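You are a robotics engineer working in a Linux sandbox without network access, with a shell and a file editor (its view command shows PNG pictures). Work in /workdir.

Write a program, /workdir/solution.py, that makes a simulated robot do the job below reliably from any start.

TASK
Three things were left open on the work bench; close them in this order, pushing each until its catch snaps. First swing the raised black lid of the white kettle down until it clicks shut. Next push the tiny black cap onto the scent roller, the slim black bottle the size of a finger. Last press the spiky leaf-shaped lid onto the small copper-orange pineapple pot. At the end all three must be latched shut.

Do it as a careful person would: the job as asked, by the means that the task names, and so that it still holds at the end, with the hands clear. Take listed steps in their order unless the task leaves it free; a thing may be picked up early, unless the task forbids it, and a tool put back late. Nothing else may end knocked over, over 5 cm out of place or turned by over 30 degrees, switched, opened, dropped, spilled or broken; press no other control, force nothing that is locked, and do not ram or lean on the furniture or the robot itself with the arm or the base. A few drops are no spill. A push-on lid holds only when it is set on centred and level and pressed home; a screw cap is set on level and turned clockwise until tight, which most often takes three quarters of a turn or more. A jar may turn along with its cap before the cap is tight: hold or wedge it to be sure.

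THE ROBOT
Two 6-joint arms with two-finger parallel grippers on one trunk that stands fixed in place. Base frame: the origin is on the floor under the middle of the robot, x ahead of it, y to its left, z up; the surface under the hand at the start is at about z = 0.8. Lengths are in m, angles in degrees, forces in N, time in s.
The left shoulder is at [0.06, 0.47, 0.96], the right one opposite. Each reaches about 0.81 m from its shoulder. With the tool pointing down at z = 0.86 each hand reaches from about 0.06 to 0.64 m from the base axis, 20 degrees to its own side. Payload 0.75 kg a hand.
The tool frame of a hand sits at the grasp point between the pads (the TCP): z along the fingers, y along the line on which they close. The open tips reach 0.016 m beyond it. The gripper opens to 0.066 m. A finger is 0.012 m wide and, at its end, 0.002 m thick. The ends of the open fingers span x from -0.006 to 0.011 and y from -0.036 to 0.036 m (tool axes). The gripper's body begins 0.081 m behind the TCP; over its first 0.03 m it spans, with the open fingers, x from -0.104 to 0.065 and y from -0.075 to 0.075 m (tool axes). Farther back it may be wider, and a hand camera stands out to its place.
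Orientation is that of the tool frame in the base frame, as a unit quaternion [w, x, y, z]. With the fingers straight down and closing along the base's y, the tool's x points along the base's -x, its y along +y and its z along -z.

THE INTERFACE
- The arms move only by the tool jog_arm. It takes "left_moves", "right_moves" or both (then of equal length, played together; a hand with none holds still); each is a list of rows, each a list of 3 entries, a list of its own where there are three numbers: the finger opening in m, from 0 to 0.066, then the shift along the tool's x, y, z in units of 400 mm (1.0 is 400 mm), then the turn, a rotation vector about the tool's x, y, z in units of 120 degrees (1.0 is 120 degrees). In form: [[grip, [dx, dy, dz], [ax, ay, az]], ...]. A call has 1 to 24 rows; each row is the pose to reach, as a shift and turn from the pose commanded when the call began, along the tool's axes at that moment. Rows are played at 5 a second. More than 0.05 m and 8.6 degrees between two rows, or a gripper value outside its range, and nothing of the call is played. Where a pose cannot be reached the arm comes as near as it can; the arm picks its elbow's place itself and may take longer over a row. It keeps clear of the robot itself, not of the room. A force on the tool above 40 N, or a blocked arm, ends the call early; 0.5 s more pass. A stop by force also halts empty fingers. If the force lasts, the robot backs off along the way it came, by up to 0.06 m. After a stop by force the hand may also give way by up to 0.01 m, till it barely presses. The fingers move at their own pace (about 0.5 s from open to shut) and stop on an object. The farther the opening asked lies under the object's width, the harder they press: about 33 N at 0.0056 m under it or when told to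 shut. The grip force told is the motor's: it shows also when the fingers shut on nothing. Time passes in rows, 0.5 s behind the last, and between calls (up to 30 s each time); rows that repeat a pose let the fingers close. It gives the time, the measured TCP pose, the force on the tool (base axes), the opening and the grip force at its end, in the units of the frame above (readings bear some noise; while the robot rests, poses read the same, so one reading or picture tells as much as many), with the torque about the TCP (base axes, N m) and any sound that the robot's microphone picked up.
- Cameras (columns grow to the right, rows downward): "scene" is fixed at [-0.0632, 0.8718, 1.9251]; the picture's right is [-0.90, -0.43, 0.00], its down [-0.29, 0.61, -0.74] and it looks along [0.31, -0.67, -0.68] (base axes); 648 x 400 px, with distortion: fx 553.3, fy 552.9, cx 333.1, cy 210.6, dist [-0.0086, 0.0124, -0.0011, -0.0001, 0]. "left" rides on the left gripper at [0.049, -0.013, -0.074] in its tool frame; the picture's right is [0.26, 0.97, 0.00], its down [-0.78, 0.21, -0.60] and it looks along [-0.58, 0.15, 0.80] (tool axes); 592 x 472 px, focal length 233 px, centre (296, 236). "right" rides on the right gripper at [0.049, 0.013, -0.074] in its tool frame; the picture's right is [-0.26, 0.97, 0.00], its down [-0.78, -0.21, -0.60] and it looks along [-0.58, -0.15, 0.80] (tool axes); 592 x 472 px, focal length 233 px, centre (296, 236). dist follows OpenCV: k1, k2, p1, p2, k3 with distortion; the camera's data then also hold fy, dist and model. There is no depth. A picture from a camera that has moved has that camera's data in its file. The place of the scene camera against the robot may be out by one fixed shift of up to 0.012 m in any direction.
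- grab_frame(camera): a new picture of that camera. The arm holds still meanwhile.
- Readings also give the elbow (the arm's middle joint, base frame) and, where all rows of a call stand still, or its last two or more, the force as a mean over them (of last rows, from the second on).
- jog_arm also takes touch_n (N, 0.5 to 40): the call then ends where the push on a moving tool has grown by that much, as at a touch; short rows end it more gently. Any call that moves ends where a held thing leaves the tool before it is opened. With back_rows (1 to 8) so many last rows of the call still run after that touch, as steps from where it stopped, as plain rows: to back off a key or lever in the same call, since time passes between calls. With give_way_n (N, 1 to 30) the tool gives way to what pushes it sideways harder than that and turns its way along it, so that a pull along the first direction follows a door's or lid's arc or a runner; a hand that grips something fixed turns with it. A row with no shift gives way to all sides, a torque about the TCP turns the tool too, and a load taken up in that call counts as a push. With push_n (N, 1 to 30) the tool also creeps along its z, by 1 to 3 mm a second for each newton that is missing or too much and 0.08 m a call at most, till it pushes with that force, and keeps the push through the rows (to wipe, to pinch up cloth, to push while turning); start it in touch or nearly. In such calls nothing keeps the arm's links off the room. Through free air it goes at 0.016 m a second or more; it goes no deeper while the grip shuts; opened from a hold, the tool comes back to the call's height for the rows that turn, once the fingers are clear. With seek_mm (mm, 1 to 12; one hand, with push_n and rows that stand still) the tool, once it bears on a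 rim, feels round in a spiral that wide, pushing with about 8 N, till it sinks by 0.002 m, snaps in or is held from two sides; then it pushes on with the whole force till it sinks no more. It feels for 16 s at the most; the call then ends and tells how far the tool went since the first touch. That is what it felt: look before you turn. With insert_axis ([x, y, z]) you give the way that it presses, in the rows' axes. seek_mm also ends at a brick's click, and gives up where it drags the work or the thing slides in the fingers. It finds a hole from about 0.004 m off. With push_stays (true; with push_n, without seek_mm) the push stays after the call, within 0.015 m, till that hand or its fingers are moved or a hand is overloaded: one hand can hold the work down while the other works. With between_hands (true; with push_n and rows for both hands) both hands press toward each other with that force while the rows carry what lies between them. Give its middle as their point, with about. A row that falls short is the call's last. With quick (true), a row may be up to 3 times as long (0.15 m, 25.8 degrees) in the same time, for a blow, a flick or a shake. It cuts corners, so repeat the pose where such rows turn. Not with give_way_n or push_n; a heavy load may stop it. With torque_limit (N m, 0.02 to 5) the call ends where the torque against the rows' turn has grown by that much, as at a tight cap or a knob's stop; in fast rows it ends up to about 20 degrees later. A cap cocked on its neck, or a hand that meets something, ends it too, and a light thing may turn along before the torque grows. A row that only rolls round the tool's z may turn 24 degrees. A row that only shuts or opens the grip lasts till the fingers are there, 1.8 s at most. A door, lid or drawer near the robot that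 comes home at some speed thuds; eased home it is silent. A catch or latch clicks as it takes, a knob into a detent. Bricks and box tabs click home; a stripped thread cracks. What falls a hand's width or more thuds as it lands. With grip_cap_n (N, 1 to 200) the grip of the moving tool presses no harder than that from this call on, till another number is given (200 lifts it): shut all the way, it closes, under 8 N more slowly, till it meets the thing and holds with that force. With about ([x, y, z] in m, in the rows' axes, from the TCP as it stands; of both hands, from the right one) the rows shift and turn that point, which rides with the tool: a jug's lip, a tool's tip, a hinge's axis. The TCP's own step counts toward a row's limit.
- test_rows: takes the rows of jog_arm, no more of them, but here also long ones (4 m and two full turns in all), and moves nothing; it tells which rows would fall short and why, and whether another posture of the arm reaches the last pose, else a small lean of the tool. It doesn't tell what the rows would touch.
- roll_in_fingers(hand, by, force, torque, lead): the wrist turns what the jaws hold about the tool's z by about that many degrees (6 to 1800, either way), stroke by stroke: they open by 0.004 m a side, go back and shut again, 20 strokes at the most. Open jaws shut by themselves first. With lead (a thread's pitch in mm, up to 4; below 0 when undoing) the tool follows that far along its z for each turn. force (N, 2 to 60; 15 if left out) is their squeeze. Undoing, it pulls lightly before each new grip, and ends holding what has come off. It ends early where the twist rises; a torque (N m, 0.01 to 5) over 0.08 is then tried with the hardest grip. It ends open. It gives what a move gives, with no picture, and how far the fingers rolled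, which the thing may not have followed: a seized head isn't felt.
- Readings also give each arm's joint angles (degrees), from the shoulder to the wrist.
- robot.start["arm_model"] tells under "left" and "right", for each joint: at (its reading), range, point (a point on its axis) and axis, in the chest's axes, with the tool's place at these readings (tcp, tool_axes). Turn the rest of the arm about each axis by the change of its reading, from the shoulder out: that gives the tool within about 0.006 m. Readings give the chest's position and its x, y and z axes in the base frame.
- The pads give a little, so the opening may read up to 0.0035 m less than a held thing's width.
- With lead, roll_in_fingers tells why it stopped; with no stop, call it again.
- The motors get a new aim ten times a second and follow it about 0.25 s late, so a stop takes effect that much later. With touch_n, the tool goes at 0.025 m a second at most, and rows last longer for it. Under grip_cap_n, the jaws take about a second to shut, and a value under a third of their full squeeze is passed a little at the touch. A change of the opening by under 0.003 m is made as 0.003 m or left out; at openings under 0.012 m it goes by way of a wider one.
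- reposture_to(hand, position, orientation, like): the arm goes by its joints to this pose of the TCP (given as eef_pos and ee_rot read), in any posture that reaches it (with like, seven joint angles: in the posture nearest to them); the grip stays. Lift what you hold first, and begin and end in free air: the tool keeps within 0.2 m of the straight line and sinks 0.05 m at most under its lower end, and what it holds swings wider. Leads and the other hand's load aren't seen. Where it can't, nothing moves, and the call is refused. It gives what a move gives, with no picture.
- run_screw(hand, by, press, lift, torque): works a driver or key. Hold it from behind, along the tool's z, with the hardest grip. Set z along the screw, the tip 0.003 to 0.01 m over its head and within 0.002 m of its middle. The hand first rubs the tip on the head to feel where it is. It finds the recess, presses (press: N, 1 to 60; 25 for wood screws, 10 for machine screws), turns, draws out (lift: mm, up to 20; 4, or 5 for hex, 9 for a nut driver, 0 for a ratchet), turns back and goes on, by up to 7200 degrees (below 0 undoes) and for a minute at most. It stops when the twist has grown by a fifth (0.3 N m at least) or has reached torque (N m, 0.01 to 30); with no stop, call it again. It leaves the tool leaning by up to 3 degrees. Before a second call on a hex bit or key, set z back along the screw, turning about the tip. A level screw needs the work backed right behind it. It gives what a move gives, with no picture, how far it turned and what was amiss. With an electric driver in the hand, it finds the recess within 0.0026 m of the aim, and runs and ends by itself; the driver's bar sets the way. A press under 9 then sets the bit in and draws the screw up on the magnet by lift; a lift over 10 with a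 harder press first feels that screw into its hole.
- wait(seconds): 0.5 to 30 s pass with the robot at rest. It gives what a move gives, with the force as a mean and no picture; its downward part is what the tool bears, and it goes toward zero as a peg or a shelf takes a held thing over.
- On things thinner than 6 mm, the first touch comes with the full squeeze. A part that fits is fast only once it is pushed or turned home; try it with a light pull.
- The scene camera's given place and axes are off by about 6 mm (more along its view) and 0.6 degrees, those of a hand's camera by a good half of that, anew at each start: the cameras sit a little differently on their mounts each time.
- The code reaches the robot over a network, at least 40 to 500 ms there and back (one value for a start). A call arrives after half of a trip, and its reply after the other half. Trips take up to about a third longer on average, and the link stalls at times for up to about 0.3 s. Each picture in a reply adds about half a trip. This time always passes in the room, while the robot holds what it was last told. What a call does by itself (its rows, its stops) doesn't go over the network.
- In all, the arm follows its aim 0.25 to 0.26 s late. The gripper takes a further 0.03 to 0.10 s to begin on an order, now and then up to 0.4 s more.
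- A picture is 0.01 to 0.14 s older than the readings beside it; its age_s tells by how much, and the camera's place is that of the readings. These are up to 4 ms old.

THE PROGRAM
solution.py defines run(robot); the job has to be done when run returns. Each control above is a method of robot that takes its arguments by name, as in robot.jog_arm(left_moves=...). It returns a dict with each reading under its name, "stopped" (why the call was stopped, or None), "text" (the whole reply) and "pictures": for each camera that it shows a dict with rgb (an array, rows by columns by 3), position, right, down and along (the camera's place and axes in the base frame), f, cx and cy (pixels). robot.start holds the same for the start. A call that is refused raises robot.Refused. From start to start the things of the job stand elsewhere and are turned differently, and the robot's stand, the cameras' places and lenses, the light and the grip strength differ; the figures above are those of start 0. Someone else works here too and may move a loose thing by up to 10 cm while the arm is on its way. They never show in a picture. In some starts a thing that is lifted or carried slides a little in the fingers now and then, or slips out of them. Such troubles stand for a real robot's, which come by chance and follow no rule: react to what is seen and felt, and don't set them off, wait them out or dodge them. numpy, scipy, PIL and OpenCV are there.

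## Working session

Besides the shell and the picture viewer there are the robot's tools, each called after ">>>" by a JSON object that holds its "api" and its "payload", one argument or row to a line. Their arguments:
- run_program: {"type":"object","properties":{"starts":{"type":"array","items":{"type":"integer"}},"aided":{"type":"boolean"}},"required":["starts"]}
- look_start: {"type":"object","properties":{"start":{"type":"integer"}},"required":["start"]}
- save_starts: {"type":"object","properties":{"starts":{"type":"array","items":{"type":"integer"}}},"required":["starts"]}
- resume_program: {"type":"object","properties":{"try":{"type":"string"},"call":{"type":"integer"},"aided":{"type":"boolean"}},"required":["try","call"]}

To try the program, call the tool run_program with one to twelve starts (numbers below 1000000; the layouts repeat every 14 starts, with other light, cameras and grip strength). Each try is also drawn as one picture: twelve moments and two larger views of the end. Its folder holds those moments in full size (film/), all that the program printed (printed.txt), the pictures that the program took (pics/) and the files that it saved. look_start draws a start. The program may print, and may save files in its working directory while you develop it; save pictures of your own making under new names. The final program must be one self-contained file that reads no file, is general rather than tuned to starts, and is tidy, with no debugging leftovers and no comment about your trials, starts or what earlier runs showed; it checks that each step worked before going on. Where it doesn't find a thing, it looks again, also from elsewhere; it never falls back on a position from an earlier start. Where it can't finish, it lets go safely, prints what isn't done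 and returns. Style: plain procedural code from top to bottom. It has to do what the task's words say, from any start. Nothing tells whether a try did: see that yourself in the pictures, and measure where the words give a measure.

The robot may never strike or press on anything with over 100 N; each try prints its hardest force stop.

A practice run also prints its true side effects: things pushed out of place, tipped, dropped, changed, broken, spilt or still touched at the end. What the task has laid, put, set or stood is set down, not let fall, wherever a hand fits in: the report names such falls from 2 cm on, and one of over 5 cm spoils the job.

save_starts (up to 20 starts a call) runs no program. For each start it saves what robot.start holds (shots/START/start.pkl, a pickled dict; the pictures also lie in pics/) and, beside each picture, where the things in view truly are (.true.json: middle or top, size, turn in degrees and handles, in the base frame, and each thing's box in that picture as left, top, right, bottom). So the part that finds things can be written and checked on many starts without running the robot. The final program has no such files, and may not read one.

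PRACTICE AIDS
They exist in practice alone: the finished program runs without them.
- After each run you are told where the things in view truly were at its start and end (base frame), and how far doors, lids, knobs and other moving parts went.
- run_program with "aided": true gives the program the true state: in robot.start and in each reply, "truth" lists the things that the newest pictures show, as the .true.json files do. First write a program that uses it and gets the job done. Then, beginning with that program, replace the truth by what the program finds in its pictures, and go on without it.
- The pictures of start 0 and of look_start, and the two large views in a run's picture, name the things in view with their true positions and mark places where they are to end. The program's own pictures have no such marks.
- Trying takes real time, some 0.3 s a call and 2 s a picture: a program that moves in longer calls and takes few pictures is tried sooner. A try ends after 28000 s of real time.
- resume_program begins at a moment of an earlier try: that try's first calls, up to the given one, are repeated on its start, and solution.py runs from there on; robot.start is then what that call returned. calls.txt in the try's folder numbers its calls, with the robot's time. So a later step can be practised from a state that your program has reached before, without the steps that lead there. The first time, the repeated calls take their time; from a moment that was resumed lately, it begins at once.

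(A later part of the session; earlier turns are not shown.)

>>> {"api": "run_program", "payload": {
  "starts": [840000,840001,840002,840003,840004,840005,840006,840007,840008,840009,840010,840011]
}}

```text
start 840000: the program ran to its end; ended at 181 s after 148 calls; force stops 0; side effects: none; picture: runs/032_start840000/film.png
truly, at the start (base frame, m): kettle lid middle [0.397, 0.129, 1.056], turned to 81.9 degrees (shut 0.0, open 82.0); scent roller middle [0.463, -0.134, 0.824], turned -42.0 degrees; pineapple pot middle [0.556, -0.197, 0.833], turned 177.0 degrees; roller cap middle [0.4, -0.17, 0.81], turned 0.0 degrees; pineapple lid middle [0.47, -0.39, 0.823], turned 0.0 degrees; kettle switch middle [0.395, 0.227, 0.822], turned to -0.0 degrees (shut 0.0, open 14.0)
truly, at the end (base frame, m): kettle lid middle [0.447, 0.129, 0.999], turned to -0.0 degrees (shut 0.0, open 82.0); scent roller middle [0.463, -0.133, 0.824], turned -42.0 degrees; pineapple pot middle [0.555, -0.197, 0.833], turned 177.0 degrees; roller cap middle [0.463, -0.133, 0.853], turned -2.0 degrees; pineapple lid middle [0.555, -0.197, 0.883], turned 17.0 degrees; kettle switch middle [0.395, 0.227, 0.822], turned to 0.0 degrees (shut 0.0, open 14.0); add key middle [0.531, -0.505, 0.859], slid to -0.0 (shut 0.0, open 0.002); kettle middle [0.419, 0.13, 0.898], turned -180.0 degrees; start key middle [0.531, -0.545, 0.859], slid to -0.0 (shut 0.0, open 0.002); hold timer middle [0.525, -0.545, 0.829], turned -90.0 degrees
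truly, parts that move: kettle lid turns from 0 (shut) to 82 (open) degrees: 81.9 at the start, -0 to 81.9 on the way, -0 at the end; kettle switch turns from 0 (shut) to 14 (open) degrees: -0 at the start, -0 to -0 on the way, 0 at the end; add key slides from 0 (shut) to 2 (open) mm: -0 at the start, -0 to -0 on the way, -0 at the end; start key slides from 0 (shut) to 2 (open) mm: -0 at the start, -0 to -0 on the way, -0 at the end; mat spray trigger turns from 0 (shut) to 20 (open) degrees: -0 at the start, -0 to -0 on the way, -0 at the end; clear key slides from 0 (shut) to 2 (open) mm: -0 at the start, -0 to -0 on the way, -0 at the end
All three are latched shut.

start 840001: the program ran to its end; ended at 177 s after 141 calls; force stops 0; side effects: none; picture: runs/032_start840001/film.png
truly, at the start (base frame, m): kettle lid middle [0.397, 0.129, 1.056], turned to 81.9 degrees (shut 0.0, open 82.0); scent roller middle [0.431, -0.202, 0.824], turned 56.0 degrees; pineapple pot middle [0.595, -0.339, 0.833], turned -110.0 degrees; roller cap middle [0.4, -0.17, 0.81], turned 0.0 degrees; kettle switch middle [0.395, 0.227, 0.822], turned to -0.0 degrees (shut 0.0, open 14.0); pineapple lid middle [0.47, -0.39, 0.823], turned 0.0 degrees
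truly, at the end (base frame, m): kettle lid middle [0.447, 0.129, 0.999], turned to -0.0 degrees (shut 0.0, open 82.0); scent roller middle [0.431, -0.202, 0.824], turned 56.0 degrees; pineapple pot middle [0.595, -0.339, 0.833], turned -110.0 degrees; roller cap middle [0.431, -0.202, 0.853], turned 44.0 degrees; pineapple lid middle [0.595, -0.339, 0.883], turned 2.0 degrees; kettle switch middle [0.394, 0.227, 0.822], turned to 0.0 degrees (shut 0.0, open 14.0); add key middle [0.531, -0.505, 0.859], slid to -0.0 (shut 0.0, open 0.002); kettle middle [0.419, 0.13, 0.898], turned -180.0 degrees; start key middle [0.531, -0.545, 0.859], slid to -0.0 (shut 0.0, open 0.002)
truly, parts that move: kettle lid turns from 0 (shut) to 82 (open) degrees: 81.9 at the start, -0 to 81.9 on the way, -0 at the end; kettle switch turns from 0 (shut) to 14 (open) degrees: -0 at the start, -0 to -0 on the way, 0 at the end; add key slides from 0 (shut) to 2 (open) mm: -0 at the start, -0 to -0 on the way, -0 at the end; start key slides from 0 (shut) to 2 (open) mm: -0 at the start, -0 to -0 on the way, -0 at the end; mat spray trigger turns from 0 (shut) to 20 (open) degrees: -0 at the start, -0 to -0 on the way, -0 at the end; clear key slides from 0 (shut) to 2 (open) mm: -0 at the start, -0 to -0 on the way, -0 at the end
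All three are latched shut.

start 840002: the program ran to its end; ended at 204 s after 157 calls; force stops 0; side effects: none; picture: runs/032_start840002/film.png
truly, at the start (base frame, m): kettle lid middle [0.397, 0.129, 1.056], turned to 81.9 degrees (shut 0.0, open 82.0); scent roller middle [0.341, -0.113, 0.824], turned 92.0 degrees; pineapple pot middle [0.564, -0.354, 0.833], turned 173.0 degrees; roller cap middle [0.4, -0.17, 0.81], turned 0.0 degrees; kettle switch middle [0.395, 0.227, 0.822], turned to -0.0 degrees (shut 0.0, open 14.0)
truly, at the end (base frame, m): kettle lid middle [0.447, 0.129, 0.999], turned to -0.0 degrees (shut 0.0, open 82.0); scent roller middle [0.34, -0.113, 0.824], turned 92.0 degrees; pineapple pot middle [0.562, -0.355, 0.833], turned 173.0 degrees; roller cap middle [0.34, -0.113, 0.853], turned 9.0 degrees; pineapple lid middle [0.562, -0.355, 0.883], turned 2.0 degrees; kettle switch middle [0.395, 0.227, 0.822], turned to 0.0 degrees (shut 0.0, open 14.0); add key middle [0.531, -0.505, 0.859], slid to -0.0 (shut 0.0, open 0.002); start key middle [0.531, -0.545, 0.859], slid to -0.0 (shut 0.0, open 0.002); kettle middle [0.419, 0.13, 0.898], turned -180.0 degrees
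truly, parts that move: kettle lid turns from 0 (shut) to 82 (open) degrees: 81.9 at the start, -0 to 81.9 on the way, -0 at the end; kettle switch turns from 0 (shut) to 14 (open) degrees: -0 at the start, -0 to -0 on the way, 0 at the end; add key slides from 0 (shut) to 2 (open) mm: -0 at the start, -0 to -0 on the way, -0 at the end; start key slides from 0 (shut) to 2 (open) mm: -0 at the start, -0 to -0 on the way, -0 at the end; mat spray trigger turns from 0 (shut) to 20 (open) degrees: -0 at the start, -0 to -0 on the way, -0 at the end; clear key slides from 0 (shut) to 2 (open) mm: -0 at the start, -0 to -0 on the way, -0 at the end
All three are latched shut.

start 840003: the program ran to its end; ended at 164 s after 140 calls; force stops 0; side effects: none; picture: runs/032_start840003/film.png
truly, at the start (base frame, m): kettle lid middle [0.397, 0.129, 1.056], turned to 81.9 degrees (shut 0.0, open 82.0); scent roller middle [0.457, -0.239, 0.824], turned 79.0 degrees; pineapple pot middle [0.565, -0.34, 0.833], turned 0.0 degrees; pineapple lid middle [0.47, -0.39, 0.823], turned 0.0 degrees; kettle switch middle [0.395, 0.227, 0.822], turned to -0.0 degrees (shut 0.0, open 14.0); roller cap middle [0.4, -0.17, 0.81], turned 0.0 degrees
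truly, at the end (base frame, m): kettle lid middle [0.447, 0.13, 0.999], turned to -0.0 degrees (shut 0.0, open 82.0); scent roller middle [0.455, -0.239, 0.824], turned 79.0 degrees; pineapple pot middle [0.564, -0.339, 0.833], turned 0.0 degrees; roller cap middle [0.455, -0.239, 0.853], turned -14.0 degrees; pineapple lid middle [0.564, -0.339, 0.883], turned 1.0 degrees; kettle switch middle [0.394, 0.227, 0.822], turned to 0.0 degrees (shut 0.0, open 14.0); add key middle [0.531, -0.505, 0.859], slid to -0.0 (shut 0.0, open 0.002); kettle middle [0.419, 0.13, 0.898], turned -180.0 degrees; start key middle [0.531, -0.545, 0.859], slid to -0.0 (shut 0.0, open 0.002)
truly, parts that move: kettle lid turns from 0 (shut) to 82 (open) degrees: 81.9 at the start, -0 to 81.9 on the way, -0 at the end; kettle switch turns from 0 (shut) to 14 (open) degrees: -0 at the start, -0 to -0 on the way, 0 at the end; add key slides from 0 (shut) to 2 (open) mm: -0 at the start, -0 to -0 on the way, -0 at the end; start key slides from 0 (shut) to 2 (open) mm: -0 at the start, -0 to -0 on the way, -0 at the end; middle bench drawer slides from 0 (shut) to 360 (open) mm: 0 at the start, 0 to 0 on the way, 0 at the end; mat spray trigger turns from 0 (shut) to 20 (open) degrees: -0 at the start, -0 to -0 on the way, -0 at the end; clear key slides from 0 (shut) to 2 (open) mm: -0 at the start, -0 to -0 on the way, -0 at the end
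All three are latched shut.

start 840004: the program ran to its end; ended at 227 s after 138 calls; force stops 0; side effects: none; picture: runs/032_start840004/film.png
truly, at the start (base frame, m): kettle lid middle [0.397, 0.129, 1.056], turned to 81.9 degrees (shut 0.0, open 82.0); scent roller middle [0.378, -0.141, 0.824], turned 139.0 degrees; pineapple pot middle [0.548, -0.314, 0.833], turned 55.0 degrees; roller cap middle [0.4, -0.17, 0.81], turned 0.0 degrees; kettle switch middle [0.395, 0.227, 0.822], turned to -0.0 degrees (shut 0.0, open 14.0); pineapple lid middle [0.47, -0.39, 0.823], turned 0.0 degrees
truly, at the end (base frame, m): kettle lid middle [0.447, 0.129, 0.999], turned to -0.0 degrees (shut 0.0, open 82.0); scent roller middle [0.378, -0.139, 0.824], turned 139.0 degrees; pineapple pot middle [0.548, -0.314, 0.833], turned 55.0 degrees; roller cap middle [0.378, -0.139, 0.853], turned -65.0 degrees; pineapple lid middle [0.548, -0.314, 0.883], turned 6.0 degrees; kettle switch middle [0.395, 0.227, 0.822], turned to 0.0 degrees (shut 0.0, open 14.0); add key middle [0.531, -0.505, 0.859], slid to -0.0 (shut 0.0, open 0.002); kettle middle [0.419, 0.13, 0.898], turned -180.0 degrees; start key middle [0.531, -0.545, 0.859], slid to -0.0 (shut 0.0, open 0.002)
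truly, parts that move: kettle lid turns from 0 (shut) to 82 (open) degrees: 81.9 at the start, -0 to 81.9 on the way, -0 at the end; kettle switch turns from 0 (shut) to 14 (open) degrees: -0 at the start, -0 to -0 on the way, 0 at the end; add key slides from 0 (shut) to 2 (open) mm: -0 at the start, -0 to -0 on the way, -0 at the end; start key slides from 0 (shut) to 2 (open) mm: -0 at the start, -0 to -0 on the way, -0 at the end; middle bench drawer slides from 0 (shut) to 360 (open) mm: 0 at the start, 0 to 0 on the way, 0 at the end; mat spray trigger turns from 0 (shut) to 20 (open) degrees: -0 at the start, -0 to -0 on the way, -0 at the end; clear key slides from 0 (shut) to 2 (open) mm: -0 at the start, -0 to -0 on the way, -0 at the end
All three are latched shut.

start 840005: the program ran to its end; ended at 188 s after 141 calls; force stops 0; side effects: none; picture: runs/032_start840005/film.png
truly, at the start (base frame, m): kettle lid middle [0.397, 0.129, 1.056], turned to 81.9 degrees (shut 0.0, open 82.0); scent roller middle [0.346, -0.065, 0.824], turned -116.0 degrees; pineapple pot middle [0.544, -0.363, 0.833], turned 29.0 degrees; roller cap middle [0.4, -0.17, 0.81], turned 0.0 degrees; kettle switch middle [0.395, 0.227, 0.822], turned to -0.0 degrees (shut 0.0, open 14.0); pineapple lid middle [0.47, -0.39, 0.823], turned 0.0 degrees
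truly, at the end (base frame, m): kettle lid middle [0.447, 0.129, 0.999], turned to -0.0 degrees (shut 0.0, open 82.0); scent roller middle [0.345, -0.063, 0.824], turned -116.0 degrees; pineapple pot middle [0.626, -0.345, 0.833], turned 26.0 degrees; roller cap middle [0.345, -0.063, 0.853], turned 11.0 degrees; pineapple lid middle [0.626, -0.345, 0.883], turned -1.0 degrees; kettle switch middle [0.395, 0.227, 0.822], turned to 0.0 degrees (shut 0.0, open 14.0); add key middle [0.531, -0.505, 0.859], slid to -0.0 (shut 0.0, open 0.002); start key middle [0.531, -0.545, 0.859], slid to -0.0 (shut 0.0, open 0.002); kettle middle [0.419, 0.13, 0.898], turned -180.0 degrees; hold timer middle [0.525, -0.545, 0.829], turned -90.0 degrees
truly, parts that move: kettle lid turns from 0 (shut) to 82 (open) degrees: 81.9 at the start, -0 to 81.9 on the way, -0 at the end; kettle switch turns from 0 (shut) to 14 (open) degrees: -0 at the start, -0 to -0 on the way, 0 at the end; add key slides from 0 (shut) to 2 (open) mm: -0 at the start, -0 to -0 on the way, -0 at the end; start key slides from 0 (shut) to 2 (open) mm: -0 at the start, -0 to -0 on the way, -0 at the end; mat spray trigger turns from 0 (shut) to 20 (open) degrees: -0 at the start, -0 to -0 on the way, -0 at the end; clear key slides from 0 (shut) to 2 (open) mm: -0 at the start, -0 to -0 on the way, -0 at the end
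All three are latched shut.

start 840006: the program ran to its end; ended at 167 s after 139 calls; force stops 0; side effects: none; picture: runs/032_start840006/film.png
truly, at the start (base frame, m): kettle lid middle [0.397, 0.129, 1.056], turned to 81.9 degrees (shut 0.0, open 82.0); scent roller middle [0.404, -0.094, 0.824], turned -80.0 degrees; pineapple pot middle [0.54, -0.266, 0.833], turned -36.0 degrees; roller cap middle [0.4, -0.17, 0.81], turned 0.0 degrees; kettle switch middle [0.395, 0.227, 0.822], turned to -0.0 degrees (shut 0.0, open 14.0); pineapple lid middle [0.47, -0.39, 0.823], turned 0.0 degrees
truly, at the end (base frame, m): kettle lid middle [0.447, 0.129, 0.999], turned to -0.0 degrees (shut 0.0, open 82.0); scent roller middle [0.403, -0.094, 0.824], turned -79.0 degrees; pineapple pot middle [0.539, -0.265, 0.833], turned -36.0 degrees; roller cap middle [0.403, -0.094, 0.853], turned 3.0 degrees; pineapple lid middle [0.539, -0.265, 0.883], turned 12.0 degrees; kettle switch middle [0.395, 0.227, 0.822], turned to 0.0 degrees (shut 0.0, open 14.0); add key middle [0.531, -0.505, 0.859], slid to -0.0 (shut 0.0, open 0.002); kettle middle [0.419, 0.13, 0.898], turned -180.0 degrees; start key middle [0.531, -0.545, 0.859], slid to -0.0 (shut 0.0, open 0.002)
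truly, parts that move: kettle lid turns from 0 (shut) to 82 (open) degrees: 81.9 at the start, 0 to 81.9 on the way, -0 at the end; kettle switch turns from 0 (shut) to 14 (open) degrees: -0 at the start, -0 to -0 on the way, 0 at the end; start key slides from 0 (shut) to 2 (open) mm: -0 at the start, -0 to -0 on the way, -0 at the end; add key slides from 0 (shut) to 2 (open) mm: -0 at the start, -0 to -0 on the way, -0 at the end; clear key slides from 0 (shut) to 2 (open) mm: -0 at the start, -0 to -0 on the way, -0 at the end; mat spray trigger turns from 0 (shut) to 20 (open) degrees: -0 at the start, -0 to -0 on the way, -0 at the end
All three are latched shut.

start 840007: the program ran to its end; ended at 232 s after 159 calls; force stops 0; side effects: none; picture: runs/032_start840007/film.png
truly, at the start (base frame, m): kettle lid middle [0.397, 0.079, 1.056], turned to 81.9 degrees (shut 0.0, open 82.0); scent roller middle [0.447, -0.278, 0.824], turned -179.0 degrees; pineapple pot middle [0.513, -0.29, 0.833], turned -40.0 degrees; roller cap middle [0.4, -0.22, 0.81], turned 0.0 degrees; pineapple lid middle [0.47, -0.44, 0.823], turned 0.0 degrees
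truly, at the end (base frame, m): kettle lid middle [0.447, 0.079, 0.999], turned to -0.0 degrees (shut 0.0, open 82.0); scent roller middle [0.446, -0.278, 0.824], turned -179.0 degrees; pineapple pot middle [0.513, -0.29, 0.833], turned -39.0 degrees; roller cap middle [0.446, -0.278, 0.853], turned -10.0 degrees; pineapple lid middle [0.513, -0.29, 0.883], turned 17.0 degrees; kettle middle [0.419, 0.08, 0.898], turned -180.0 degrees; kettle switch middle [0.395, 0.177, 0.822], turned to 0.0 degrees (shut 0.0, open 14.0); add key middle [0.531, -0.555, 0.859], slid to -0.0 (shut 0.0, open 0.002)
truly, parts that move: kettle lid turns from 0 (shut) to 82 (open) degrees: 81.9 at the start, -0 to 81.9 on the way, -0 at the end; kettle switch turns from 0 (shut) to 14 (open) degrees: -0 at the start, -0 to -0 on the way, 0 at the end; mat spray trigger turns from 0 (shut) to 20 (open) degrees: -0 at the start, -0 to -0 on the way, -0 at the end; add key slides from 0 (shut) to 2 (open) mm: -0 at the start, -0 to -0 on the way, -0 at the end; start key slides from 0 (shut) to 2 (open) mm: -0 at the start, -0 to -0 on the way, -0 at the end; clear key slides from 0 (shut) to 2 (open) mm: -0 at the start, -0 to -0 on the way, -0 at the end
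All three are latched shut.

start 840008: the program ran to its end; ended at 189 s after 156 calls; force stops 0; side effects: none; picture: runs/032_start840008/film.png
truly, at the start (base frame, m): kettle lid middle [0.397, 0.079, 1.056], turned to 81.9 degrees (shut 0.0, open 82.0); scent roller middle [0.482, -0.183, 0.824], turned -174.0 degrees; pineapple pot middle [0.506, -0.337, 0.833], turned 94.0 degrees; roller cap middle [0.4, -0.22, 0.81], turned 0.0 degrees; pineapple lid middle [0.47, -0.44, 0.823], turned 0.0 degrees
truly, at the end (base frame, m): kettle lid middle [0.447, 0.079, 0.999], turned to -0.0 degrees (shut 0.0, open 82.0); scent roller middle [0.481, -0.183, 0.824], turned -174.0 degrees; pineapple pot middle [0.506, -0.337, 0.833], turned 94.0 degrees; pineapple lid middle [0.506, -0.337, 0.883], turned 13.0 degrees; roller cap middle [0.481, -0.183, 0.853], turned -1.0 degrees; kettle middle [0.419, 0.08, 0.898], turned -180.0 degrees; kettle switch middle [0.395, 0.177, 0.822], turned to 0.0 degrees (shut 0.0, open 14.0)
truly, parts that move: kettle lid turns from 0 (shut) to 82 (open) degrees: 81.9 at the start, -0 to 81.9 on the way, -0 at the end; kettle switch turns from 0 (shut) to 14 (open) degrees: -0 at the start, -0 to -0 on the way, 0 at the end; add key slides from 0 (shut) to 2 (open) mm: -0 at the start, -0 to -0 on the way, -0 at the end; start key slides from 0 (shut) to 2 (open) mm: -0 at the start, -0 to -0 on the way, -0 at the end; mat spray trigger turns from 0 (shut) to 20 (open) degrees: -0 at the start, -0 to -0 on the way, -0 at the end; clear key slides from 0 (shut) to 2 (open) mm: -0 at the start, -0 to -0 on the way, -0 at the end
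All three are latched shut.

start 840009: the program ran to its end; ended at 188 s after 139 calls; force stops 0; side effects: none; picture: runs/032_start840009/film.png
truly, at the start (base frame, m): kettle lid middle [0.397, 0.129, 1.056], turned to 81.9 degrees (shut 0.0, open 82.0); scent roller middle [0.48, 0.018, 0.824], turned 26.0 degrees; pineapple pot middle [0.547, -0.218, 0.833], turned 26.0 degrees; roller cap middle [0.4, -0.17, 0.81], turned 0.0 degrees; pineapple lid middle [0.47, -0.39, 0.823], turned 0.0 degrees; kettle switch middle [0.395, 0.227, 0.822], turned to -0.0 degrees (shut 0.0, open 14.0)
truly, at the end (base frame, m): kettle lid middle [0.447, 0.129, 0.999], turned to -0.0 degrees (shut 0.0, open 82.0); scent roller middle [0.48, 0.018, 0.824], turned 26.0 degrees; pineapple pot middle [0.546, -0.218, 0.833], turned 26.0 degrees; pineapple lid middle [0.546, -0.218, 0.883], turned 16.0 degrees; roller cap middle [0.48, 0.018, 0.853], turned 28.0 degrees; kettle switch middle [0.395, 0.227, 0.822], turned to 0.0 degrees (shut 0.0, open 14.0); add key middle [0.531, -0.505, 0.859], slid to -0.0 (shut 0.0, open 0.002); kettle middle [0.419, 0.13, 0.898], turned -180.0 degrees
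truly, parts that move: kettle lid turns from 0 (shut) to 82 (open) degrees: 81.9 at the start, -0 to 81.9 on the way, -0 at the end; kettle switch turns from 0 (shut) to 14 (open) degrees: -0 at the start, -0 to -0 on the way, 0 at the end; add key slides from 0 (shut) to 2 (open) mm: -0 at the start, -0 to -0 on the way, -0 at the end; start key slides from 0 (shut) to 2 (open) mm: -0 at the start, -0 to -0 on the way, -0 at the end; mat spray trigger turns from 0 (shut) to 20 (open) degrees: -0 at the start, -0 to -0 on the way, -0 at the end; clear key slides from 0 (shut) to 2 (open) mm: -0 at the start, -0 to -0 on the way, -0 at the end
All three are latched shut.

start 840010: the program ran to its end; ended at 209 s after 167 calls; force stops 0; side effects: none; picture: runs/032_start840010/film.png
truly, at the start (base frame, m): kettle lid middle [0.397, 0.129, 1.056], turned to 81.9 degrees (shut 0.0, open 82.0); scent roller middle [0.415, -0.143, 0.824], turned -92.0 degrees; pineapple pot middle [0.596, -0.206, 0.833], turned 1.0 degrees; roller cap middle [0.4, -0.17, 0.81], turned 0.0 degrees; kettle switch middle [0.395, 0.227, 0.822], turned to -0.0 degrees (shut 0.0, open 14.0)
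truly, at the end (base frame, m): kettle lid middle [0.447, 0.129, 0.999], turned to -0.0 degrees (shut 0.0, open 82.0); scent roller middle [0.414, -0.142, 0.824], turned -91.0 degrees; pineapple pot middle [0.596, -0.205, 0.833], turned 1.0 degrees; roller cap middle [0.414, -0.142, 0.853], turned -9.0 degrees; pineapple lid middle [0.596, -0.205, 0.883], turned 15.0 degrees; kettle switch middle [0.394, 0.227, 0.822], turned to 0.0 degrees (shut 0.0, open 14.0); add key middle [0.531, -0.505, 0.859], slid to -0.0 (shut 0.0, open 0.002); kettle middle [0.419, 0.13, 0.898], turned -180.0 degrees; start key middle [0.531, -0.545, 0.859], slid to -0.0 (shut 0.0, open 0.002)
truly, parts that move: kettle lid turns from 0 (shut) to 82 (open) degrees: 81.9 at the start, -0 to 81.9 on the way, -0 at the end; kettle switch turns from 0 (shut) to 14 (open) degrees: -0 at the start, -0 to -0 on the way, 0 at the end; add key slides from 0 (shut) to 2 (open) mm: -0 at the start, -0 to -0 on the way, -0 at the end; start key slides from 0 (shut) to 2 (open) mm: -0 at the start, -0 to -0 on the way, -0 at the end; middle bench drawer slides from 0 (shut) to 360 (open) mm: 0 at the start, 0 to 0 on the way, 0 at the end; mat spray trigger turns from 0 (shut) to 20 (open) degrees: -0 at the start, -0 to -0 on the way, -0 at the end; clear key slides from 0 (shut) to 2 (open) mm: -0 at the start, -0 to -0 on the way, -0 at the end
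All three are latched shut.

start 840011: the program ran to its end; ended at 157 s after 139 calls; force stops 0; side effects: none; picture: runs/032_start840011/film.png
truly, at the start (base frame, m): kettle lid middle [0.397, 0.129, 1.056], turned to 81.9 degrees (shut 0.0, open 82.0); scent roller middle [0.342, -0.105, 0.824], turned -5.0 degrees; pineapple pot middle [0.479, -0.234, 0.833], turned 75.0 degrees; roller cap middle [0.4, -0.17, 0.81], turned 0.0 degrees; kettle switch middle [0.395, 0.227, 0.822], turned to -0.0 degrees (shut 0.0, open 14.0); pineapple lid middle [0.47, -0.39, 0.823], turned 0.0 degrees
truly, at the end (base frame, m): kettle lid middle [0.447, 0.129, 0.999], turned to -0.0 degrees (shut 0.0, open 82.0); scent roller middle [0.342, -0.105, 0.824], turned -5.0 degrees; pineapple pot middle [0.478, -0.235, 0.833], turned 75.0 degrees; pineapple lid middle [0.478, -0.235, 0.883], turned 18.0 degrees; roller cap middle [0.342, -0.105, 0.853], turned 8.0 degrees; kettle switch middle [0.395, 0.227, 0.822], turned to 0.0 degrees (shut 0.0, open 14.0); add key middle [0.531, -0.505, 0.859], slid to -0.0 (shut 0.0, open 0.002); kettle middle [0.419, 0.13, 0.898], turned -180.0 degrees; start key middle [0.531, -0.545, 0.859], slid to -0.0 (shut 0.0, open 0.002)
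truly, parts that move: kettle lid turns from 0 (shut) to 82 (open) degrees: 81.9 at the start, -0 to 81.9 on the way, -0 at the end; kettle switch turns from 0 (shut) to 14 (open) degrees: -0 at the start, -0 to -0 on the way, 0 at the end; add key slides from 0 (shut) to 2 (open) mm: -0 at the start, -0 to -0 on the way, -0 at the end; start key slides from 0 (shut) to 2 (open) mm: -0 at the start, -0 to -0 on the way, -0 at the end; clear key slides from 0 (shut) to 2 (open) mm: -0 at the start, -0 to -0 on the way, -0 at the end; mat spray trigger turns from 0 (shut) to 20 (open) degrees: -0 at the start, -0 to -0 on the way, -0 at the end
All three are latched shut.
```

>>> {"api": "run_program", "payload": {
  "starts": [840012,840013,840014,840015,840016,840017,840018,840019,840020,840021,840022,840023]
}}

```text
start 840012: the program ran to its end; ended at 171 s after 138 calls; force stops 0; side effects: none; picture: runs/033_start840012/film.png
truly, at the start (base frame, m): kettle lid middle [0.397, 0.129, 1.056], turned to 81.9 degrees (shut 0.0, open 82.0); scent roller middle [0.367, -0.145, 0.824], turned -144.0 degrees; pineapple pot middle [0.616, -0.361, 0.833], turned -178.0 degrees; roller cap middle [0.4, -0.17, 0.81], turned 0.0 degrees; kettle switch middle [0.395, 0.227, 0.822], turned to -0.0 degrees (shut 0.0, open 14.0); pineapple lid middle [0.47, -0.39, 0.823], turned 0.0 degrees
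truly, at the end (base frame, m): kettle lid middle [0.447, 0.129, 0.999], turned to -0.0 degrees (shut 0.0, open 82.0); scent roller middle [0.366, -0.145, 0.824], turned -144.0 degrees; pineapple pot middle [0.615, -0.36, 0.833], turned -178.0 degrees; roller cap middle [0.366, -0.145, 0.853], turned -64.0 degrees; pineapple lid middle [0.615, -0.36, 0.883], turned 0.0 degrees; kettle switch middle [0.395, 0.227, 0.822], turned to 0.0 degrees (shut 0.0, open 14.0); add key middle [0.531, -0.505, 0.859], slid to -0.0 (shut 0.0, open 0.002); kettle middle [0.419, 0.13, 0.898], turned -180.0 degrees; start key middle [0.531, -0.545, 0.859], slid to -0.0 (shut 0.0, open 0.002)
truly, parts that move: kettle lid turns from 0 (shut) to 82 (open) degrees: 81.9 at the start, -0 to 81.9 on the way, -0 at the end; kettle switch turns from 0 (shut) to 14 (open) degrees: -0 at the start, -0 to -0 on the way, 0 at the end; add key slides from 0 (shut) to 2 (open) mm: -0 at the start, -0 to -0 on the way, -0 at the end; start key slides from 0 (shut) to 2 (open) mm: -0 at the start, -0 to -0 on the way, -0 at the end; mat spray trigger turns from 0 (shut) to 20 (open) degrees: -0 at the start, -0 to -0 on the way, -0 at the end; clear key slides from 0 (shut) to 2 (open) mm: -0 at the start, -0 to -0 on the way, -0 at the end
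All three are latched shut.

start 840013: the program ran to its end; ended at 178 s after 146 calls; force stops 0; side effects: none; picture: runs/033_start840013/film.png
truly, at the start (base frame, m): kettle lid middle [0.397, 0.129, 1.056], turned to 81.9 degrees (shut 0.0, open 82.0); scent roller middle [0.372, -0.107, 0.824], turned 99.0 degrees; pineapple pot middle [0.604, -0.221, 0.833], turned 109.0 degrees; roller cap middle [0.4, -0.17, 0.81], turned 0.0 degrees; kettle switch middle [0.395, 0.227, 0.822], turned to -0.0 degrees (shut 0.0, open 14.0); pineapple lid middle [0.47, -0.39, 0.823], turned 0.0 degrees
truly, at the end (base frame, m): kettle lid middle [0.447, 0.129, 0.999], turned to -0.0 degrees (shut 0.0, open 82.0); scent roller middle [0.372, -0.107, 0.824], turned 99.0 degrees; pineapple pot middle [0.677, -0.24, 0.833], turned 100.0 degrees; roller cap middle [0.372, -0.107, 0.853], turned 3.0 degrees; pineapple lid middle [0.677, -0.24, 0.883], turned 9.0 degrees; add key middle [0.531, -0.505, 0.859], slid to -0.0 (shut 0.0, open 0.002); kettle switch middle [0.395, 0.227, 0.822], turned to 0.0 degrees (shut 0.0, open 14.0); start key middle [0.531, -0.545, 0.859], slid to -0.0 (shut 0.0, open 0.002); kettle middle [0.419, 0.13, 0.898], turned -180.0 degrees; hold timer middle [0.525, -0.545, 0.829], turned -90.0 degrees
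truly, parts that move: kettle lid turns from 0 (shut) to 82 (open) degrees: 81.9 at the start, -0 to 81.9 on the way, -0 at the end; kettle switch turns from 0 (shut) to 14 (open) degrees: -0 at the start, -0 to -0 on the way, 0 at the end; add key slides from 0 (shut) to 2 (open) mm: -0 at the start, -0 to -0 on the way, -0 at the end; start key slides from 0 (shut) to 2 (open) mm: -0 at the start, -0 to -0 on the way, -0 at the end; mat spray trigger turns from 0 (shut) to 20 (open) degrees: -0 at the start, -0 to -0 on the way, -0 at the end; clear key slides from 0 (shut) to 2 (open) mm: -0 at the start, -0 to -0 on the way, -0 at the end
All three are latched shut.

start 840014: the program ran to its end; ended at 169 s after 138 calls; force stops 0; side effects: none; picture: runs/033_start840014/film.png
truly, at the start (base frame, m): kettle lid middle [0.397, 0.129, 1.056], turned to 81.9 degrees (shut 0.0, open 82.0); scent roller middle [0.463, -0.134, 0.824], turned -42.0 degrees; pineapple pot middle [0.556, -0.197, 0.833], turned 177.0 degrees; roller cap middle [0.4, -0.17, 0.81], turned 0.0 degrees; kettle switch middle [0.395, 0.227, 0.822], turned to -0.0 degrees (shut 0.0, open 14.0); kettle middle [0.419, 0.13, 0.898], turned -180.0 degrees
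truly, at the end (base frame, m): kettle lid middle [0.447, 0.129, 0.999], turned to -0.0 degrees (shut 0.0, open 82.0); scent roller middle [0.465, -0.133, 0.824], turned -42.0 degrees; pineapple pot middle [0.555, -0.197, 0.833], turned 177.0 degrees; roller cap middle [0.465, -0.133, 0.853], turned -5.0 degrees; pineapple lid middle [0.555, -0.197, 0.883], turned 17.0 degrees; kettle switch middle [0.394, 0.227, 0.822], turned to 0.0 degrees (shut 0.0, open 14.0); add key middle [0.531, -0.505, 0.859], slid to -0.0 (shut 0.0, open 0.002); kettle middle [0.419, 0.13, 0.898], turned -180.0 degrees; start key middle [0.531, -0.545, 0.859], slid to -0.0 (shut 0.0, open 0.002)
truly, parts that move: kettle lid turns from 0 (shut) to 82 (open) degrees: 81.9 at the start, -0 to 81.9 on the way, -0 at the end; kettle switch turns from 0 (shut) to 14 (open) degrees: -0 at the start, -0 to -0 on the way, 0 at the end; add key slides from 0 (shut) to 2 (open) mm: -0 at the start, -0 to -0 on the way, -0 at the end; start key slides from 0 (shut) to 2 (open) mm: -0 at the start, -0 to -0 on the way, -0 at the end; clear key slides from 0 (shut) to 2 (open) mm: -0 at the start, -0 to -0 on the way, -0 at the end; mat spray trigger turns from 0 (shut) to 20 (open) degrees: -0 at the start, -0 to -0 on the way, -0 at the end
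All three are latched shut.

start 840015: the program ran to its end; ended at 169 s after 139 calls; force stops 0; side effects: none; picture: runs/033_start840015/film.png
truly, at the start (base frame, m): kettle lid middle [0.397, 0.129, 1.056], turned to 81.9 degrees (shut 0.0, open 82.0); scent roller middle [0.431, -0.202, 0.824], turned 56.0 degrees; pineapple pot middle [0.595, -0.339, 0.833], turned -110.0 degrees; roller cap middle [0.4, -0.17, 0.81], turned 0.0 degrees; pineapple lid middle [0.47, -0.39, 0.823], turned 0.0 degrees; kettle switch middle [0.395, 0.227, 0.822], turned to -0.0 degrees (shut 0.0, open 14.0)
truly, at the end (base frame, m): kettle lid middle [0.447, 0.129, 0.999], turned to -0.0 degrees (shut 0.0, open 82.0); scent roller middle [0.431, -0.2, 0.824], turned 57.0 degrees; pineapple pot middle [0.595, -0.339, 0.833], turned -110.0 degrees; roller cap middle [0.431, -0.2, 0.853], turned 45.0 degrees; pineapple lid middle [0.595, -0.339, 0.883], turned 2.0 degrees; kettle switch middle [0.395, 0.227, 0.822], turned to 0.0 degrees (shut 0.0, open 14.0); add key middle [0.531, -0.505, 0.859], slid to -0.0 (shut 0.0, open 0.002); start key middle [0.531, -0.545, 0.859], slid to -0.0 (shut 0.0, open 0.002); kettle middle [0.419, 0.13, 0.898], turned -180.0 degrees
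truly, parts that move: kettle lid turns from 0 (shut) to 82 (open) degrees: 81.9 at the start, -0 to 81.9 on the way, -0 at the end; kettle switch turns from 0 (shut) to 14 (open) degrees: -0 at the start, -0 to -0 on the way, 0 at the end; add key slides from 0 (shut) to 2 (open) mm: -0 at the start, -0 to -0 on the way, -0 at the end; start key slides from 0 (shut) to 2 (open) mm: -0 at the start, -0 to -0 on the way, -0 at the end; mat spray trigger turns from 0 (shut) to 20 (open) degrees: -0 at the start, -0 to -0 on the way, -0 at the end; clear key slides from 0 (shut) to 2 (open) mm: -0 at the start, -0 to -0 on the way, -0 at the end
All three are latched shut.

start 840016: the program ran to its end; ended at 181 s after 139 calls; force stops 0; side effects: none; picture: runs/033_start840016/film.png
truly, at the start (base frame, m): kettle lid middle [0.397, 0.129, 1.056], turned to 81.9 degrees (shut 0.0, open 82.0); scent roller middle [0.341, -0.113, 0.824], turned 92.0 degrees; pineapple pot middle [0.564, -0.354, 0.833], turned 173.0 degrees; roller cap middle [0.4, -0.17, 0.81], turned 0.0 degrees; pineapple lid middle [0.47, -0.39, 0.823], turned 0.0 degrees; kettle switch middle [0.395, 0.227, 0.822], turned to -0.0 degrees (shut 0.0, open 14.0)
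truly, at the end (base frame, m): kettle lid middle [0.447, 0.129, 0.999], turned to -0.0 degrees (shut 0.0, open 82.0); scent roller middle [0.34, -0.112, 0.824], turned 93.0 degrees; pineapple pot middle [0.564, -0.354, 0.833], turned 173.0 degrees; roller cap middle [0.34, -0.112, 0.853], turned 10.0 degrees; pineapple lid middle [0.564, -0.354, 0.883], turned 2.0 degrees; kettle switch middle [0.395, 0.227, 0.822], turned to 0.0 degrees (shut 0.0, open 14.0); add key middle [0.531, -0.505, 0.859], slid to -0.0 (shut 0.0, open 0.002); kettle middle [0.419, 0.13, 0.898], turned -180.0 degrees; start key middle [0.531, -0.545, 0.859], slid to -0.0 (shut 0.0, open 0.002)
truly, parts that move: kettle lid turns from 0 (shut) to 82 (open) degrees: 81.9 at the start, -0 to 81.9 on the way, -0 at the end; kettle switch turns from 0 (shut) to 14 (open) degrees: -0 at the start, -0 to -0 on the way, 0 at the end; add key slides from 0 (shut) to 2 (open) mm: -0 at the start, -0 to -0 on the way, -0 at the end; start key slides from 0 (shut) to 2 (open) mm: -0 at the start, -0 to -0 on the way, -0 at the end; middle bench drawer slides from 0 (shut) to 360 (open) mm: 0 at the start, 0 to 0 on the way, 0 at the end; mat spray trigger turns from 0 (shut) to 20 (open) degrees: -0 at the start, -0 to -0 on the way, -0 at the end; clear key slides from 0 (shut) to 2 (open) mm: -0 at the start, -0 to -0 on the way, -0 at the end
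All three are latched shut.

start 840017: the program ran to its end; ended at 236 s after 140 calls; force stops 0; side effects: none; picture: runs/033_start840017/film.png
truly, at the start (base frame, m): kettle lid middle [0.397, 0.129, 1.056], turned to 81.9 degrees (shut 0.0, open 82.0); scent roller middle [0.457, -0.239, 0.824], turned 79.0 degrees; pineapple pot middle [0.565, -0.34, 0.833], turned 0.0 degrees; roller cap middle [0.4, -0.17, 0.81], turned 0.0 degrees; pineapple lid middle [0.47, -0.39, 0.823], turned 0.0 degrees; kettle switch middle [0.395, 0.227, 0.822], turned to -0.0 degrees (shut 0.0, open 14.0)
truly, at the end (base frame, m): kettle lid middle [0.447, 0.129, 0.999], turned to -0.0 degrees (shut 0.0, open 82.0); scent roller middle [0.456, -0.24, 0.824], turned 79.0 degrees; pineapple pot middle [0.564, -0.34, 0.833], turned 1.0 degrees; roller cap middle [0.456, -0.24, 0.853], turned -12.0 degrees; pineapple lid middle [0.564, -0.34, 0.883], turned 3.0 degrees; kettle switch middle [0.395, 0.227, 0.822], turned to 0.0 degrees (shut 0.0, open 14.0); add key middle [0.531, -0.505, 0.859], slid to -0.0 (shut 0.0, open 0.002); kettle middle [0.419, 0.13, 0.898], turned -180.0 degrees; start key middle [0.531, -0.545, 0.859], slid to -0.0 (shut 0.0, open 0.002)
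truly, parts that move: kettle lid turns from 0 (shut) to 82 (open) degrees: 81.9 at the start, -0 to 81.9 on the way, -0 at the end; kettle switch turns from 0 (shut) to 14 (open) degrees: -0 at the start, -0 to -0 on the way, 0 at the end; add key slides from 0 (shut) to 2 (open) mm: -0 at the start, -0 to -0 on the way, -0 at the end; start key slides from 0 (shut) to 2 (open) mm: -0 at the start, -0 to -0 on the way, -0 at the end; middle bench drawer slides from 0 (shut) to 360 (open) mm: 0 at the start, 0 to 0 on the way, 0 at the end; mat spray trigger turns from 0 (shut) to 20 (open) degrees: -0 at the start, -0 to -0 on the way, -0 at the end; clear key slides from 0 (shut) to 2 (open) mm: -0 at the start, -0 to -0 on the way, -0 at the end
All three are latched shut.

start 840018: the program ran to its end; ended at 222 s after 136 calls; force stops 0; side effects: none; picture: runs/033_start840018/film.png
truly, at the start (base frame, m): kettle lid middle [0.397, 0.129, 1.056], turned to 81.9 degrees (shut 0.0, open 82.0); scent roller middle [0.378, -0.141, 0.824], turned 139.0 degrees; pineapple pot middle [0.548, -0.314, 0.833], turned 55.0 degrees; roller cap middle [0.4, -0.17, 0.81], turned 0.0 degrees; kettle switch middle [0.395, 0.227, 0.822], turned to -0.0 degrees (shut 0.0, open 14.0); pineapple lid middle [0.47, -0.39, 0.823], turned 0.0 degrees
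truly, at the end (base frame, m): kettle lid middle [0.447, 0.129, 0.999], turned to -0.0 degrees (shut 0.0, open 82.0); scent roller middle [0.378, -0.141, 0.824], turned 139.0 degrees; pineapple pot middle [0.547, -0.314, 0.833], turned 55.0 degrees; roller cap middle [0.378, -0.141, 0.853], turned -66.0 degrees; pineapple lid middle [0.547, -0.314, 0.883], turned 6.0 degrees; kettle switch middle [0.395, 0.227, 0.822], turned to 0.0 degrees (shut 0.0, open 14.0); add key middle [0.531, -0.505, 0.859], slid to -0.0 (shut 0.0, open 0.002); kettle middle [0.419, 0.13, 0.898], turned -180.0 degrees; start key middle [0.531, -0.545, 0.859], slid to -0.0 (shut 0.0, open 0.002)
truly, parts that move: kettle lid turns from 0 (shut) to 82 (open) degrees: 81.9 at the start, -0 to 81.9 on the way, -0 at the end; kettle switch turns from 0 (shut) to 14 (open) degrees: -0 at the start, -0 to -0 on the way, 0 at the end; add key slides from 0 (shut) to 2 (open) mm: -0 at the start, -0 to -0 on the way, -0 at the end; start key slides from 0 (shut) to 2 (open) mm: -0 at the start, -0 to -0 on the way, -0 at the end; mat spray trigger turns from 0 (shut) to 20 (open) degrees: -0 at the start, -0 to -0 on the way, -0 at the end; clear key slides from 0 (shut) to 2 (open) mm: -0 at the start, -0 to -0 on the way, -0 at the end
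All three are latched shut.

start 840019: the program ran to its end; ended at 198 s after 139 calls; force stops 0; side effects: none; picture: runs/033_start840019/film.png
truly, at the start (base frame, m): kettle lid middle [0.397, 0.129, 1.056], turned to 81.9 degrees (shut 0.0, open 82.0); scent roller middle [0.346, -0.065, 0.824], turned -116.0 degrees; pineapple pot middle [0.544, -0.363, 0.833], turned 29.0 degrees; roller cap middle [0.4, -0.17, 0.81], turned 0.0 degrees; pineapple lid middle [0.47, -0.39, 0.823], turned 0.0 degrees; kettle switch middle [0.395, 0.227, 0.822], turned to -0.0 degrees (shut 0.0, open 14.0)
truly, at the end (base frame, m): kettle lid middle [0.447, 0.129, 0.999], turned to -0.0 degrees (shut 0.0, open 82.0); scent roller middle [0.346, -0.066, 0.824], turned -117.0 degrees; pineapple pot middle [0.544, -0.362, 0.833], turned 29.0 degrees; roller cap middle [0.346, -0.066, 0.853], turned 13.0 degrees; pineapple lid middle [0.544, -0.362, 0.883], turned 1.0 degrees; kettle switch middle [0.394, 0.227, 0.822], turned to 0.0 degrees (shut 0.0, open 14.0); add key middle [0.531, -0.505, 0.859], slid to -0.0 (shut 0.0, open 0.002); start key middle [0.531, -0.545, 0.859], slid to -0.0 (shut 0.0, open 0.002); kettle middle [0.419, 0.13, 0.898], turned -180.0 degrees; hold timer middle [0.525, -0.545, 0.829], turned -90.0 degrees
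truly, parts that move: kettle lid turns from 0 (shut) to 82 (open) degrees: 81.9 at the start, -0 to 81.9 on the way, -0 at the end; kettle switch turns from 0 (shut) to 14 (open) degrees: -0 at the start, -0 to -0 on the way, 0 at the end; add key slides from 0 (shut) to 2 (open) mm: -0 at the start, -0 to -0 on the way, -0 at the end; mat spray trigger turns from 0 (shut) to 20 (open) degrees: -0 at the start, -0 to -0 on the way, -0 at the end; clear key slides from 0 (shut) to 2 (open) mm: -0 at the start, -0 to -0 on the way, -0 at the end; start key slides from 0 (shut) to 2 (open) mm: -0 at the start, -0 to -0 on the way, -0 at the end
All three are latched shut.

start 840020: the program ran to its end; ended at 246 s after 167 calls; force stops 0; side effects: none; picture: runs/033_start840020/film.png
truly, at the start (base frame, m): kettle lid middle [0.397, 0.129, 1.056], turned to 81.9 degrees (shut 0.0, open 82.0); scent roller middle [0.404, -0.094, 0.824], turned -80.0 degrees; pineapple pot middle [0.54, -0.266, 0.833], turned -36.0 degrees; roller cap middle [0.4, -0.17, 0.81], turned 0.0 degrees; pineapple lid middle [0.47, -0.39, 0.823], turned 0.0 degrees; kettle switch middle [0.395, 0.227, 0.822], turned to -0.0 degrees (shut 0.0, open 14.0)
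truly, at the end (base frame, m): kettle lid middle [0.447, 0.129, 0.999], turned to -0.0 degrees (shut 0.0, open 82.0); scent roller middle [0.403, -0.094, 0.824], turned -79.0 degrees; pineapple pot middle [0.608, -0.216, 0.833], turned -34.0 degrees; roller cap middle [0.403, -0.094, 0.853], turned 4.0 degrees; pineapple lid middle [0.608, -0.216, 0.883], turned 14.0 degrees; kettle switch middle [0.395, 0.227, 0.822], turned to 0.0 degrees (shut 0.0, open 14.0); add key middle [0.531, -0.505, 0.859], slid to -0.0 (shut 0.0, open 0.002); kettle middle [0.419, 0.13, 0.898], turned 180.0 degrees; start key middle [0.531, -0.545, 0.859], slid to -0.0 (shut 0.0, open 0.002)
truly, parts that move: kettle lid turns from 0 (shut) to 82 (open) degrees: 81.9 at the start, -0 to 81.9 on the way, -0 at the end; kettle switch turns from 0 (shut) to 14 (open) degrees: -0 at the start, -0 to -0 on the way, 0 at the end; add key slides from 0 (shut) to 2 (open) mm: -0 at the start, -0 to -0 on the way, -0 at the end; start key slides from 0 (shut) to 2 (open) mm: -0 at the start, -0 to -0 on the way, -0 at the end; mat spray trigger turns from 0 (shut) to 20 (open) degrees: -0 at the start, -0 to -0 on the way, -0 at the end; clear key slides from 0 (shut) to 2 (open) mm: -0 at the start, -0 to -0 on the way, -0 at the end
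All three are latched shut.

start 840021: the program ran to its end; ended at 187 s after 141 calls; force stops 0; side effects: none; picture: runs/033_start840021/film.png
truly, at the start (base frame, m): kettle lid middle [0.397, 0.079, 1.056], turned to 81.9 degrees (shut 0.0, open 82.0); scent roller middle [0.447, -0.278, 0.824], turned -179.0 degrees; pineapple pot middle [0.513, -0.29, 0.833], turned -40.0 degrees; roller cap middle [0.4, -0.22, 0.81], turned 0.0 degrees; pineapple lid middle [0.47, -0.44, 0.823], turned 0.0 degrees
truly, at the end (base frame, m): kettle lid middle [0.447, 0.08, 0.999], turned to -0.0 degrees (shut 0.0, open 82.0); scent roller middle [0.446, -0.278, 0.824], turned -178.0 degrees; pineapple pot middle [0.513, -0.29, 0.833], turned -40.0 degrees; roller cap middle [0.446, -0.278, 0.853], turned -10.0 degrees; pineapple lid middle [0.513, -0.29, 0.883], turned 17.0 degrees; kettle middle [0.419, 0.08, 0.898], turned -180.0 degrees; kettle switch middle [0.394, 0.177, 0.822], turned to 0.0 degrees (shut 0.0, open 14.0); add key middle [0.531, -0.555, 0.859], slid to -0.0 (shut 0.0, open 0.002)
truly, parts that move: kettle lid turns from 0 (shut) to 82 (open) degrees: 81.9 at the start, -0 to 81.9 on the way, -0 at the end; kettle switch turns from 0 (shut) to 14 (open) degrees: -0 at the start, -0 to -0 on the way, 0 at the end; add key slides from 0 (shut) to 2 (open) mm: -0 at the start, -0 to -0 on the way, -0 at the end; start key slides from 0 (shut) to 2 (open) mm: -0 at the start, -0 to -0 on the way, -0 at the end; mat spray trigger turns from 0 (shut) to 20 (open) degrees: -0 at the start, -0 to -0 on the way, -0 at the end; clear key slides from 0 (shut) to 2 (open) mm: -0 at the start, -0 to -0 on the way, -0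 at the end
All three are latched shut.

start 840022: the program ran to its end; ended at 198 s after 162 calls; force stops 0; side effects: none; picture: runs/033_start840022/film.png
truly, at the start (base frame, m): kettle lid middle [0.397, 0.079, 1.056], turned to 81.9 degrees (shut 0.0, open 82.0); scent roller middle [0.482, -0.183, 0.824], turned -174.0 degrees; pineapple pot middle [0.506, -0.337, 0.833], turned 94.0 degrees; roller cap middle [0.4, -0.22, 0.81], turned 0.0 degrees
truly, at the end (base frame, m): kettle lid middle [0.447, 0.079, 0.999], turned to -0.0 degrees (shut 0.0, open 82.0); scent roller middle [0.481, -0.183, 0.824], turned -174.0 degrees; pineapple pot middle [0.506, -0.337, 0.833], turned 94.0 degrees; pineapple lid middle [0.506, -0.337, 0.883], turned 10.0 degrees; roller cap middle [0.481, -0.183, 0.853], turned -2.0 degrees; kettle middle [0.419, 0.08, 0.898], turned -180.0 degrees; kettle switch middle [0.394, 0.177, 0.822], turned to 0.0 degrees (shut 0.0, open 14.0)
truly, parts that move: kettle lid turns from 0 (shut) to 82 (open) degrees: 81.9 at the start, -0 to 81.9 on the way, -0 at the end; kettle switch turns from 0 (shut) to 14 (open) degrees: -0 at the start, -0 to -0 on the way, 0 at the end; add key slides from 0 (shut) to 2 (open) mm: -0 at the start, -0 to -0 on the way, -0 at the end; middle bench drawer slides from 0 (shut) to 360 (open) mm: 0 at the start, 0 to 0 on the way, 0 at the end; mat spray trigger turns from 0 (shut) to 20 (open) degrees: -0 at the start, -0 to -0 on the way, -0 at the end; start key slides from 0 (shut) to 2 (open) mm: -0 at the start, -0 to -0 on the way, -0 at the end; clear key slides from 0 (shut) to 2 (open) mm: -0 at the start, -0 to -0 on the way, -0 at the end
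All three are latched shut.

start 840023: the program ran to its end; ended at 288 s after 173 calls; force stops 0; side effects: none; picture: runs/033_start840023/film.png
truly, at the start (base frame, m): kettle lid middle [0.397, 0.129, 1.056], turned to 81.9 degrees (shut 0.0, open 82.0); scent roller middle [0.48, 0.018, 0.824], turned 26.0 degrees; pineapple pot middle [0.547, -0.218, 0.833], turned 26.0 degrees; roller cap middle [0.4, -0.17, 0.81], turned 0.0 degrees; pineapple lid middle [0.47, -0.39, 0.823], turned 0.0 degrees; kettle switch middle [0.395, 0.227, 0.822], turned to -0.0 degrees (shut 0.0, open 14.0)
truly, at the end (base frame, m): kettle lid middle [0.447, 0.129, 0.999], turned to -0.0 degrees (shut 0.0, open 82.0); scent roller middle [0.479, 0.02, 0.824], turned 27.0 degrees; pineapple pot middle [0.546, -0.217, 0.833], turned 26.0 degrees; pineapple lid middle [0.546, -0.217, 0.883], turned 16.0 degrees; roller cap middle [0.479, 0.02, 0.853], turned 29.0 degrees; kettle switch middle [0.395, 0.227, 0.822], turned to 0.0 degrees (shut 0.0, open 14.0); add key middle [0.531, -0.505, 0.859], slid to -0.0 (shut 0.0, open 0.002); kettle middle [0.419, 0.13, 0.898], turned -180.0 degrees
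truly, parts that move: kettle lid turns from 0 (shut) to 82 (open) degrees: 81.9 at the start, -0 to 81.9 on the way, -0 at the end; kettle switch turns from 0 (shut) to 14 (open) degrees: -0 at the start, -0 to -0 on the way, 0 at the end; add key slides from 0 (shut) to 2 (open) mm: -0 at the start, -0 to -0 on the way, -0 at the end; start key slides from 0 (shut) to 2 (open) mm: -0 at the start, -0 to -0 on the way, -0 at the end; mat spray trigger turns from 0 (shut) to 20 (open) degrees: -0 at the start, -0 to -0 on the way, -0 at the end; clear key slides from 0 (shut) to 2 (open) mm: -0 at the start, -0 to -0 on the way, -0 at the end
All three are latched shut.
```

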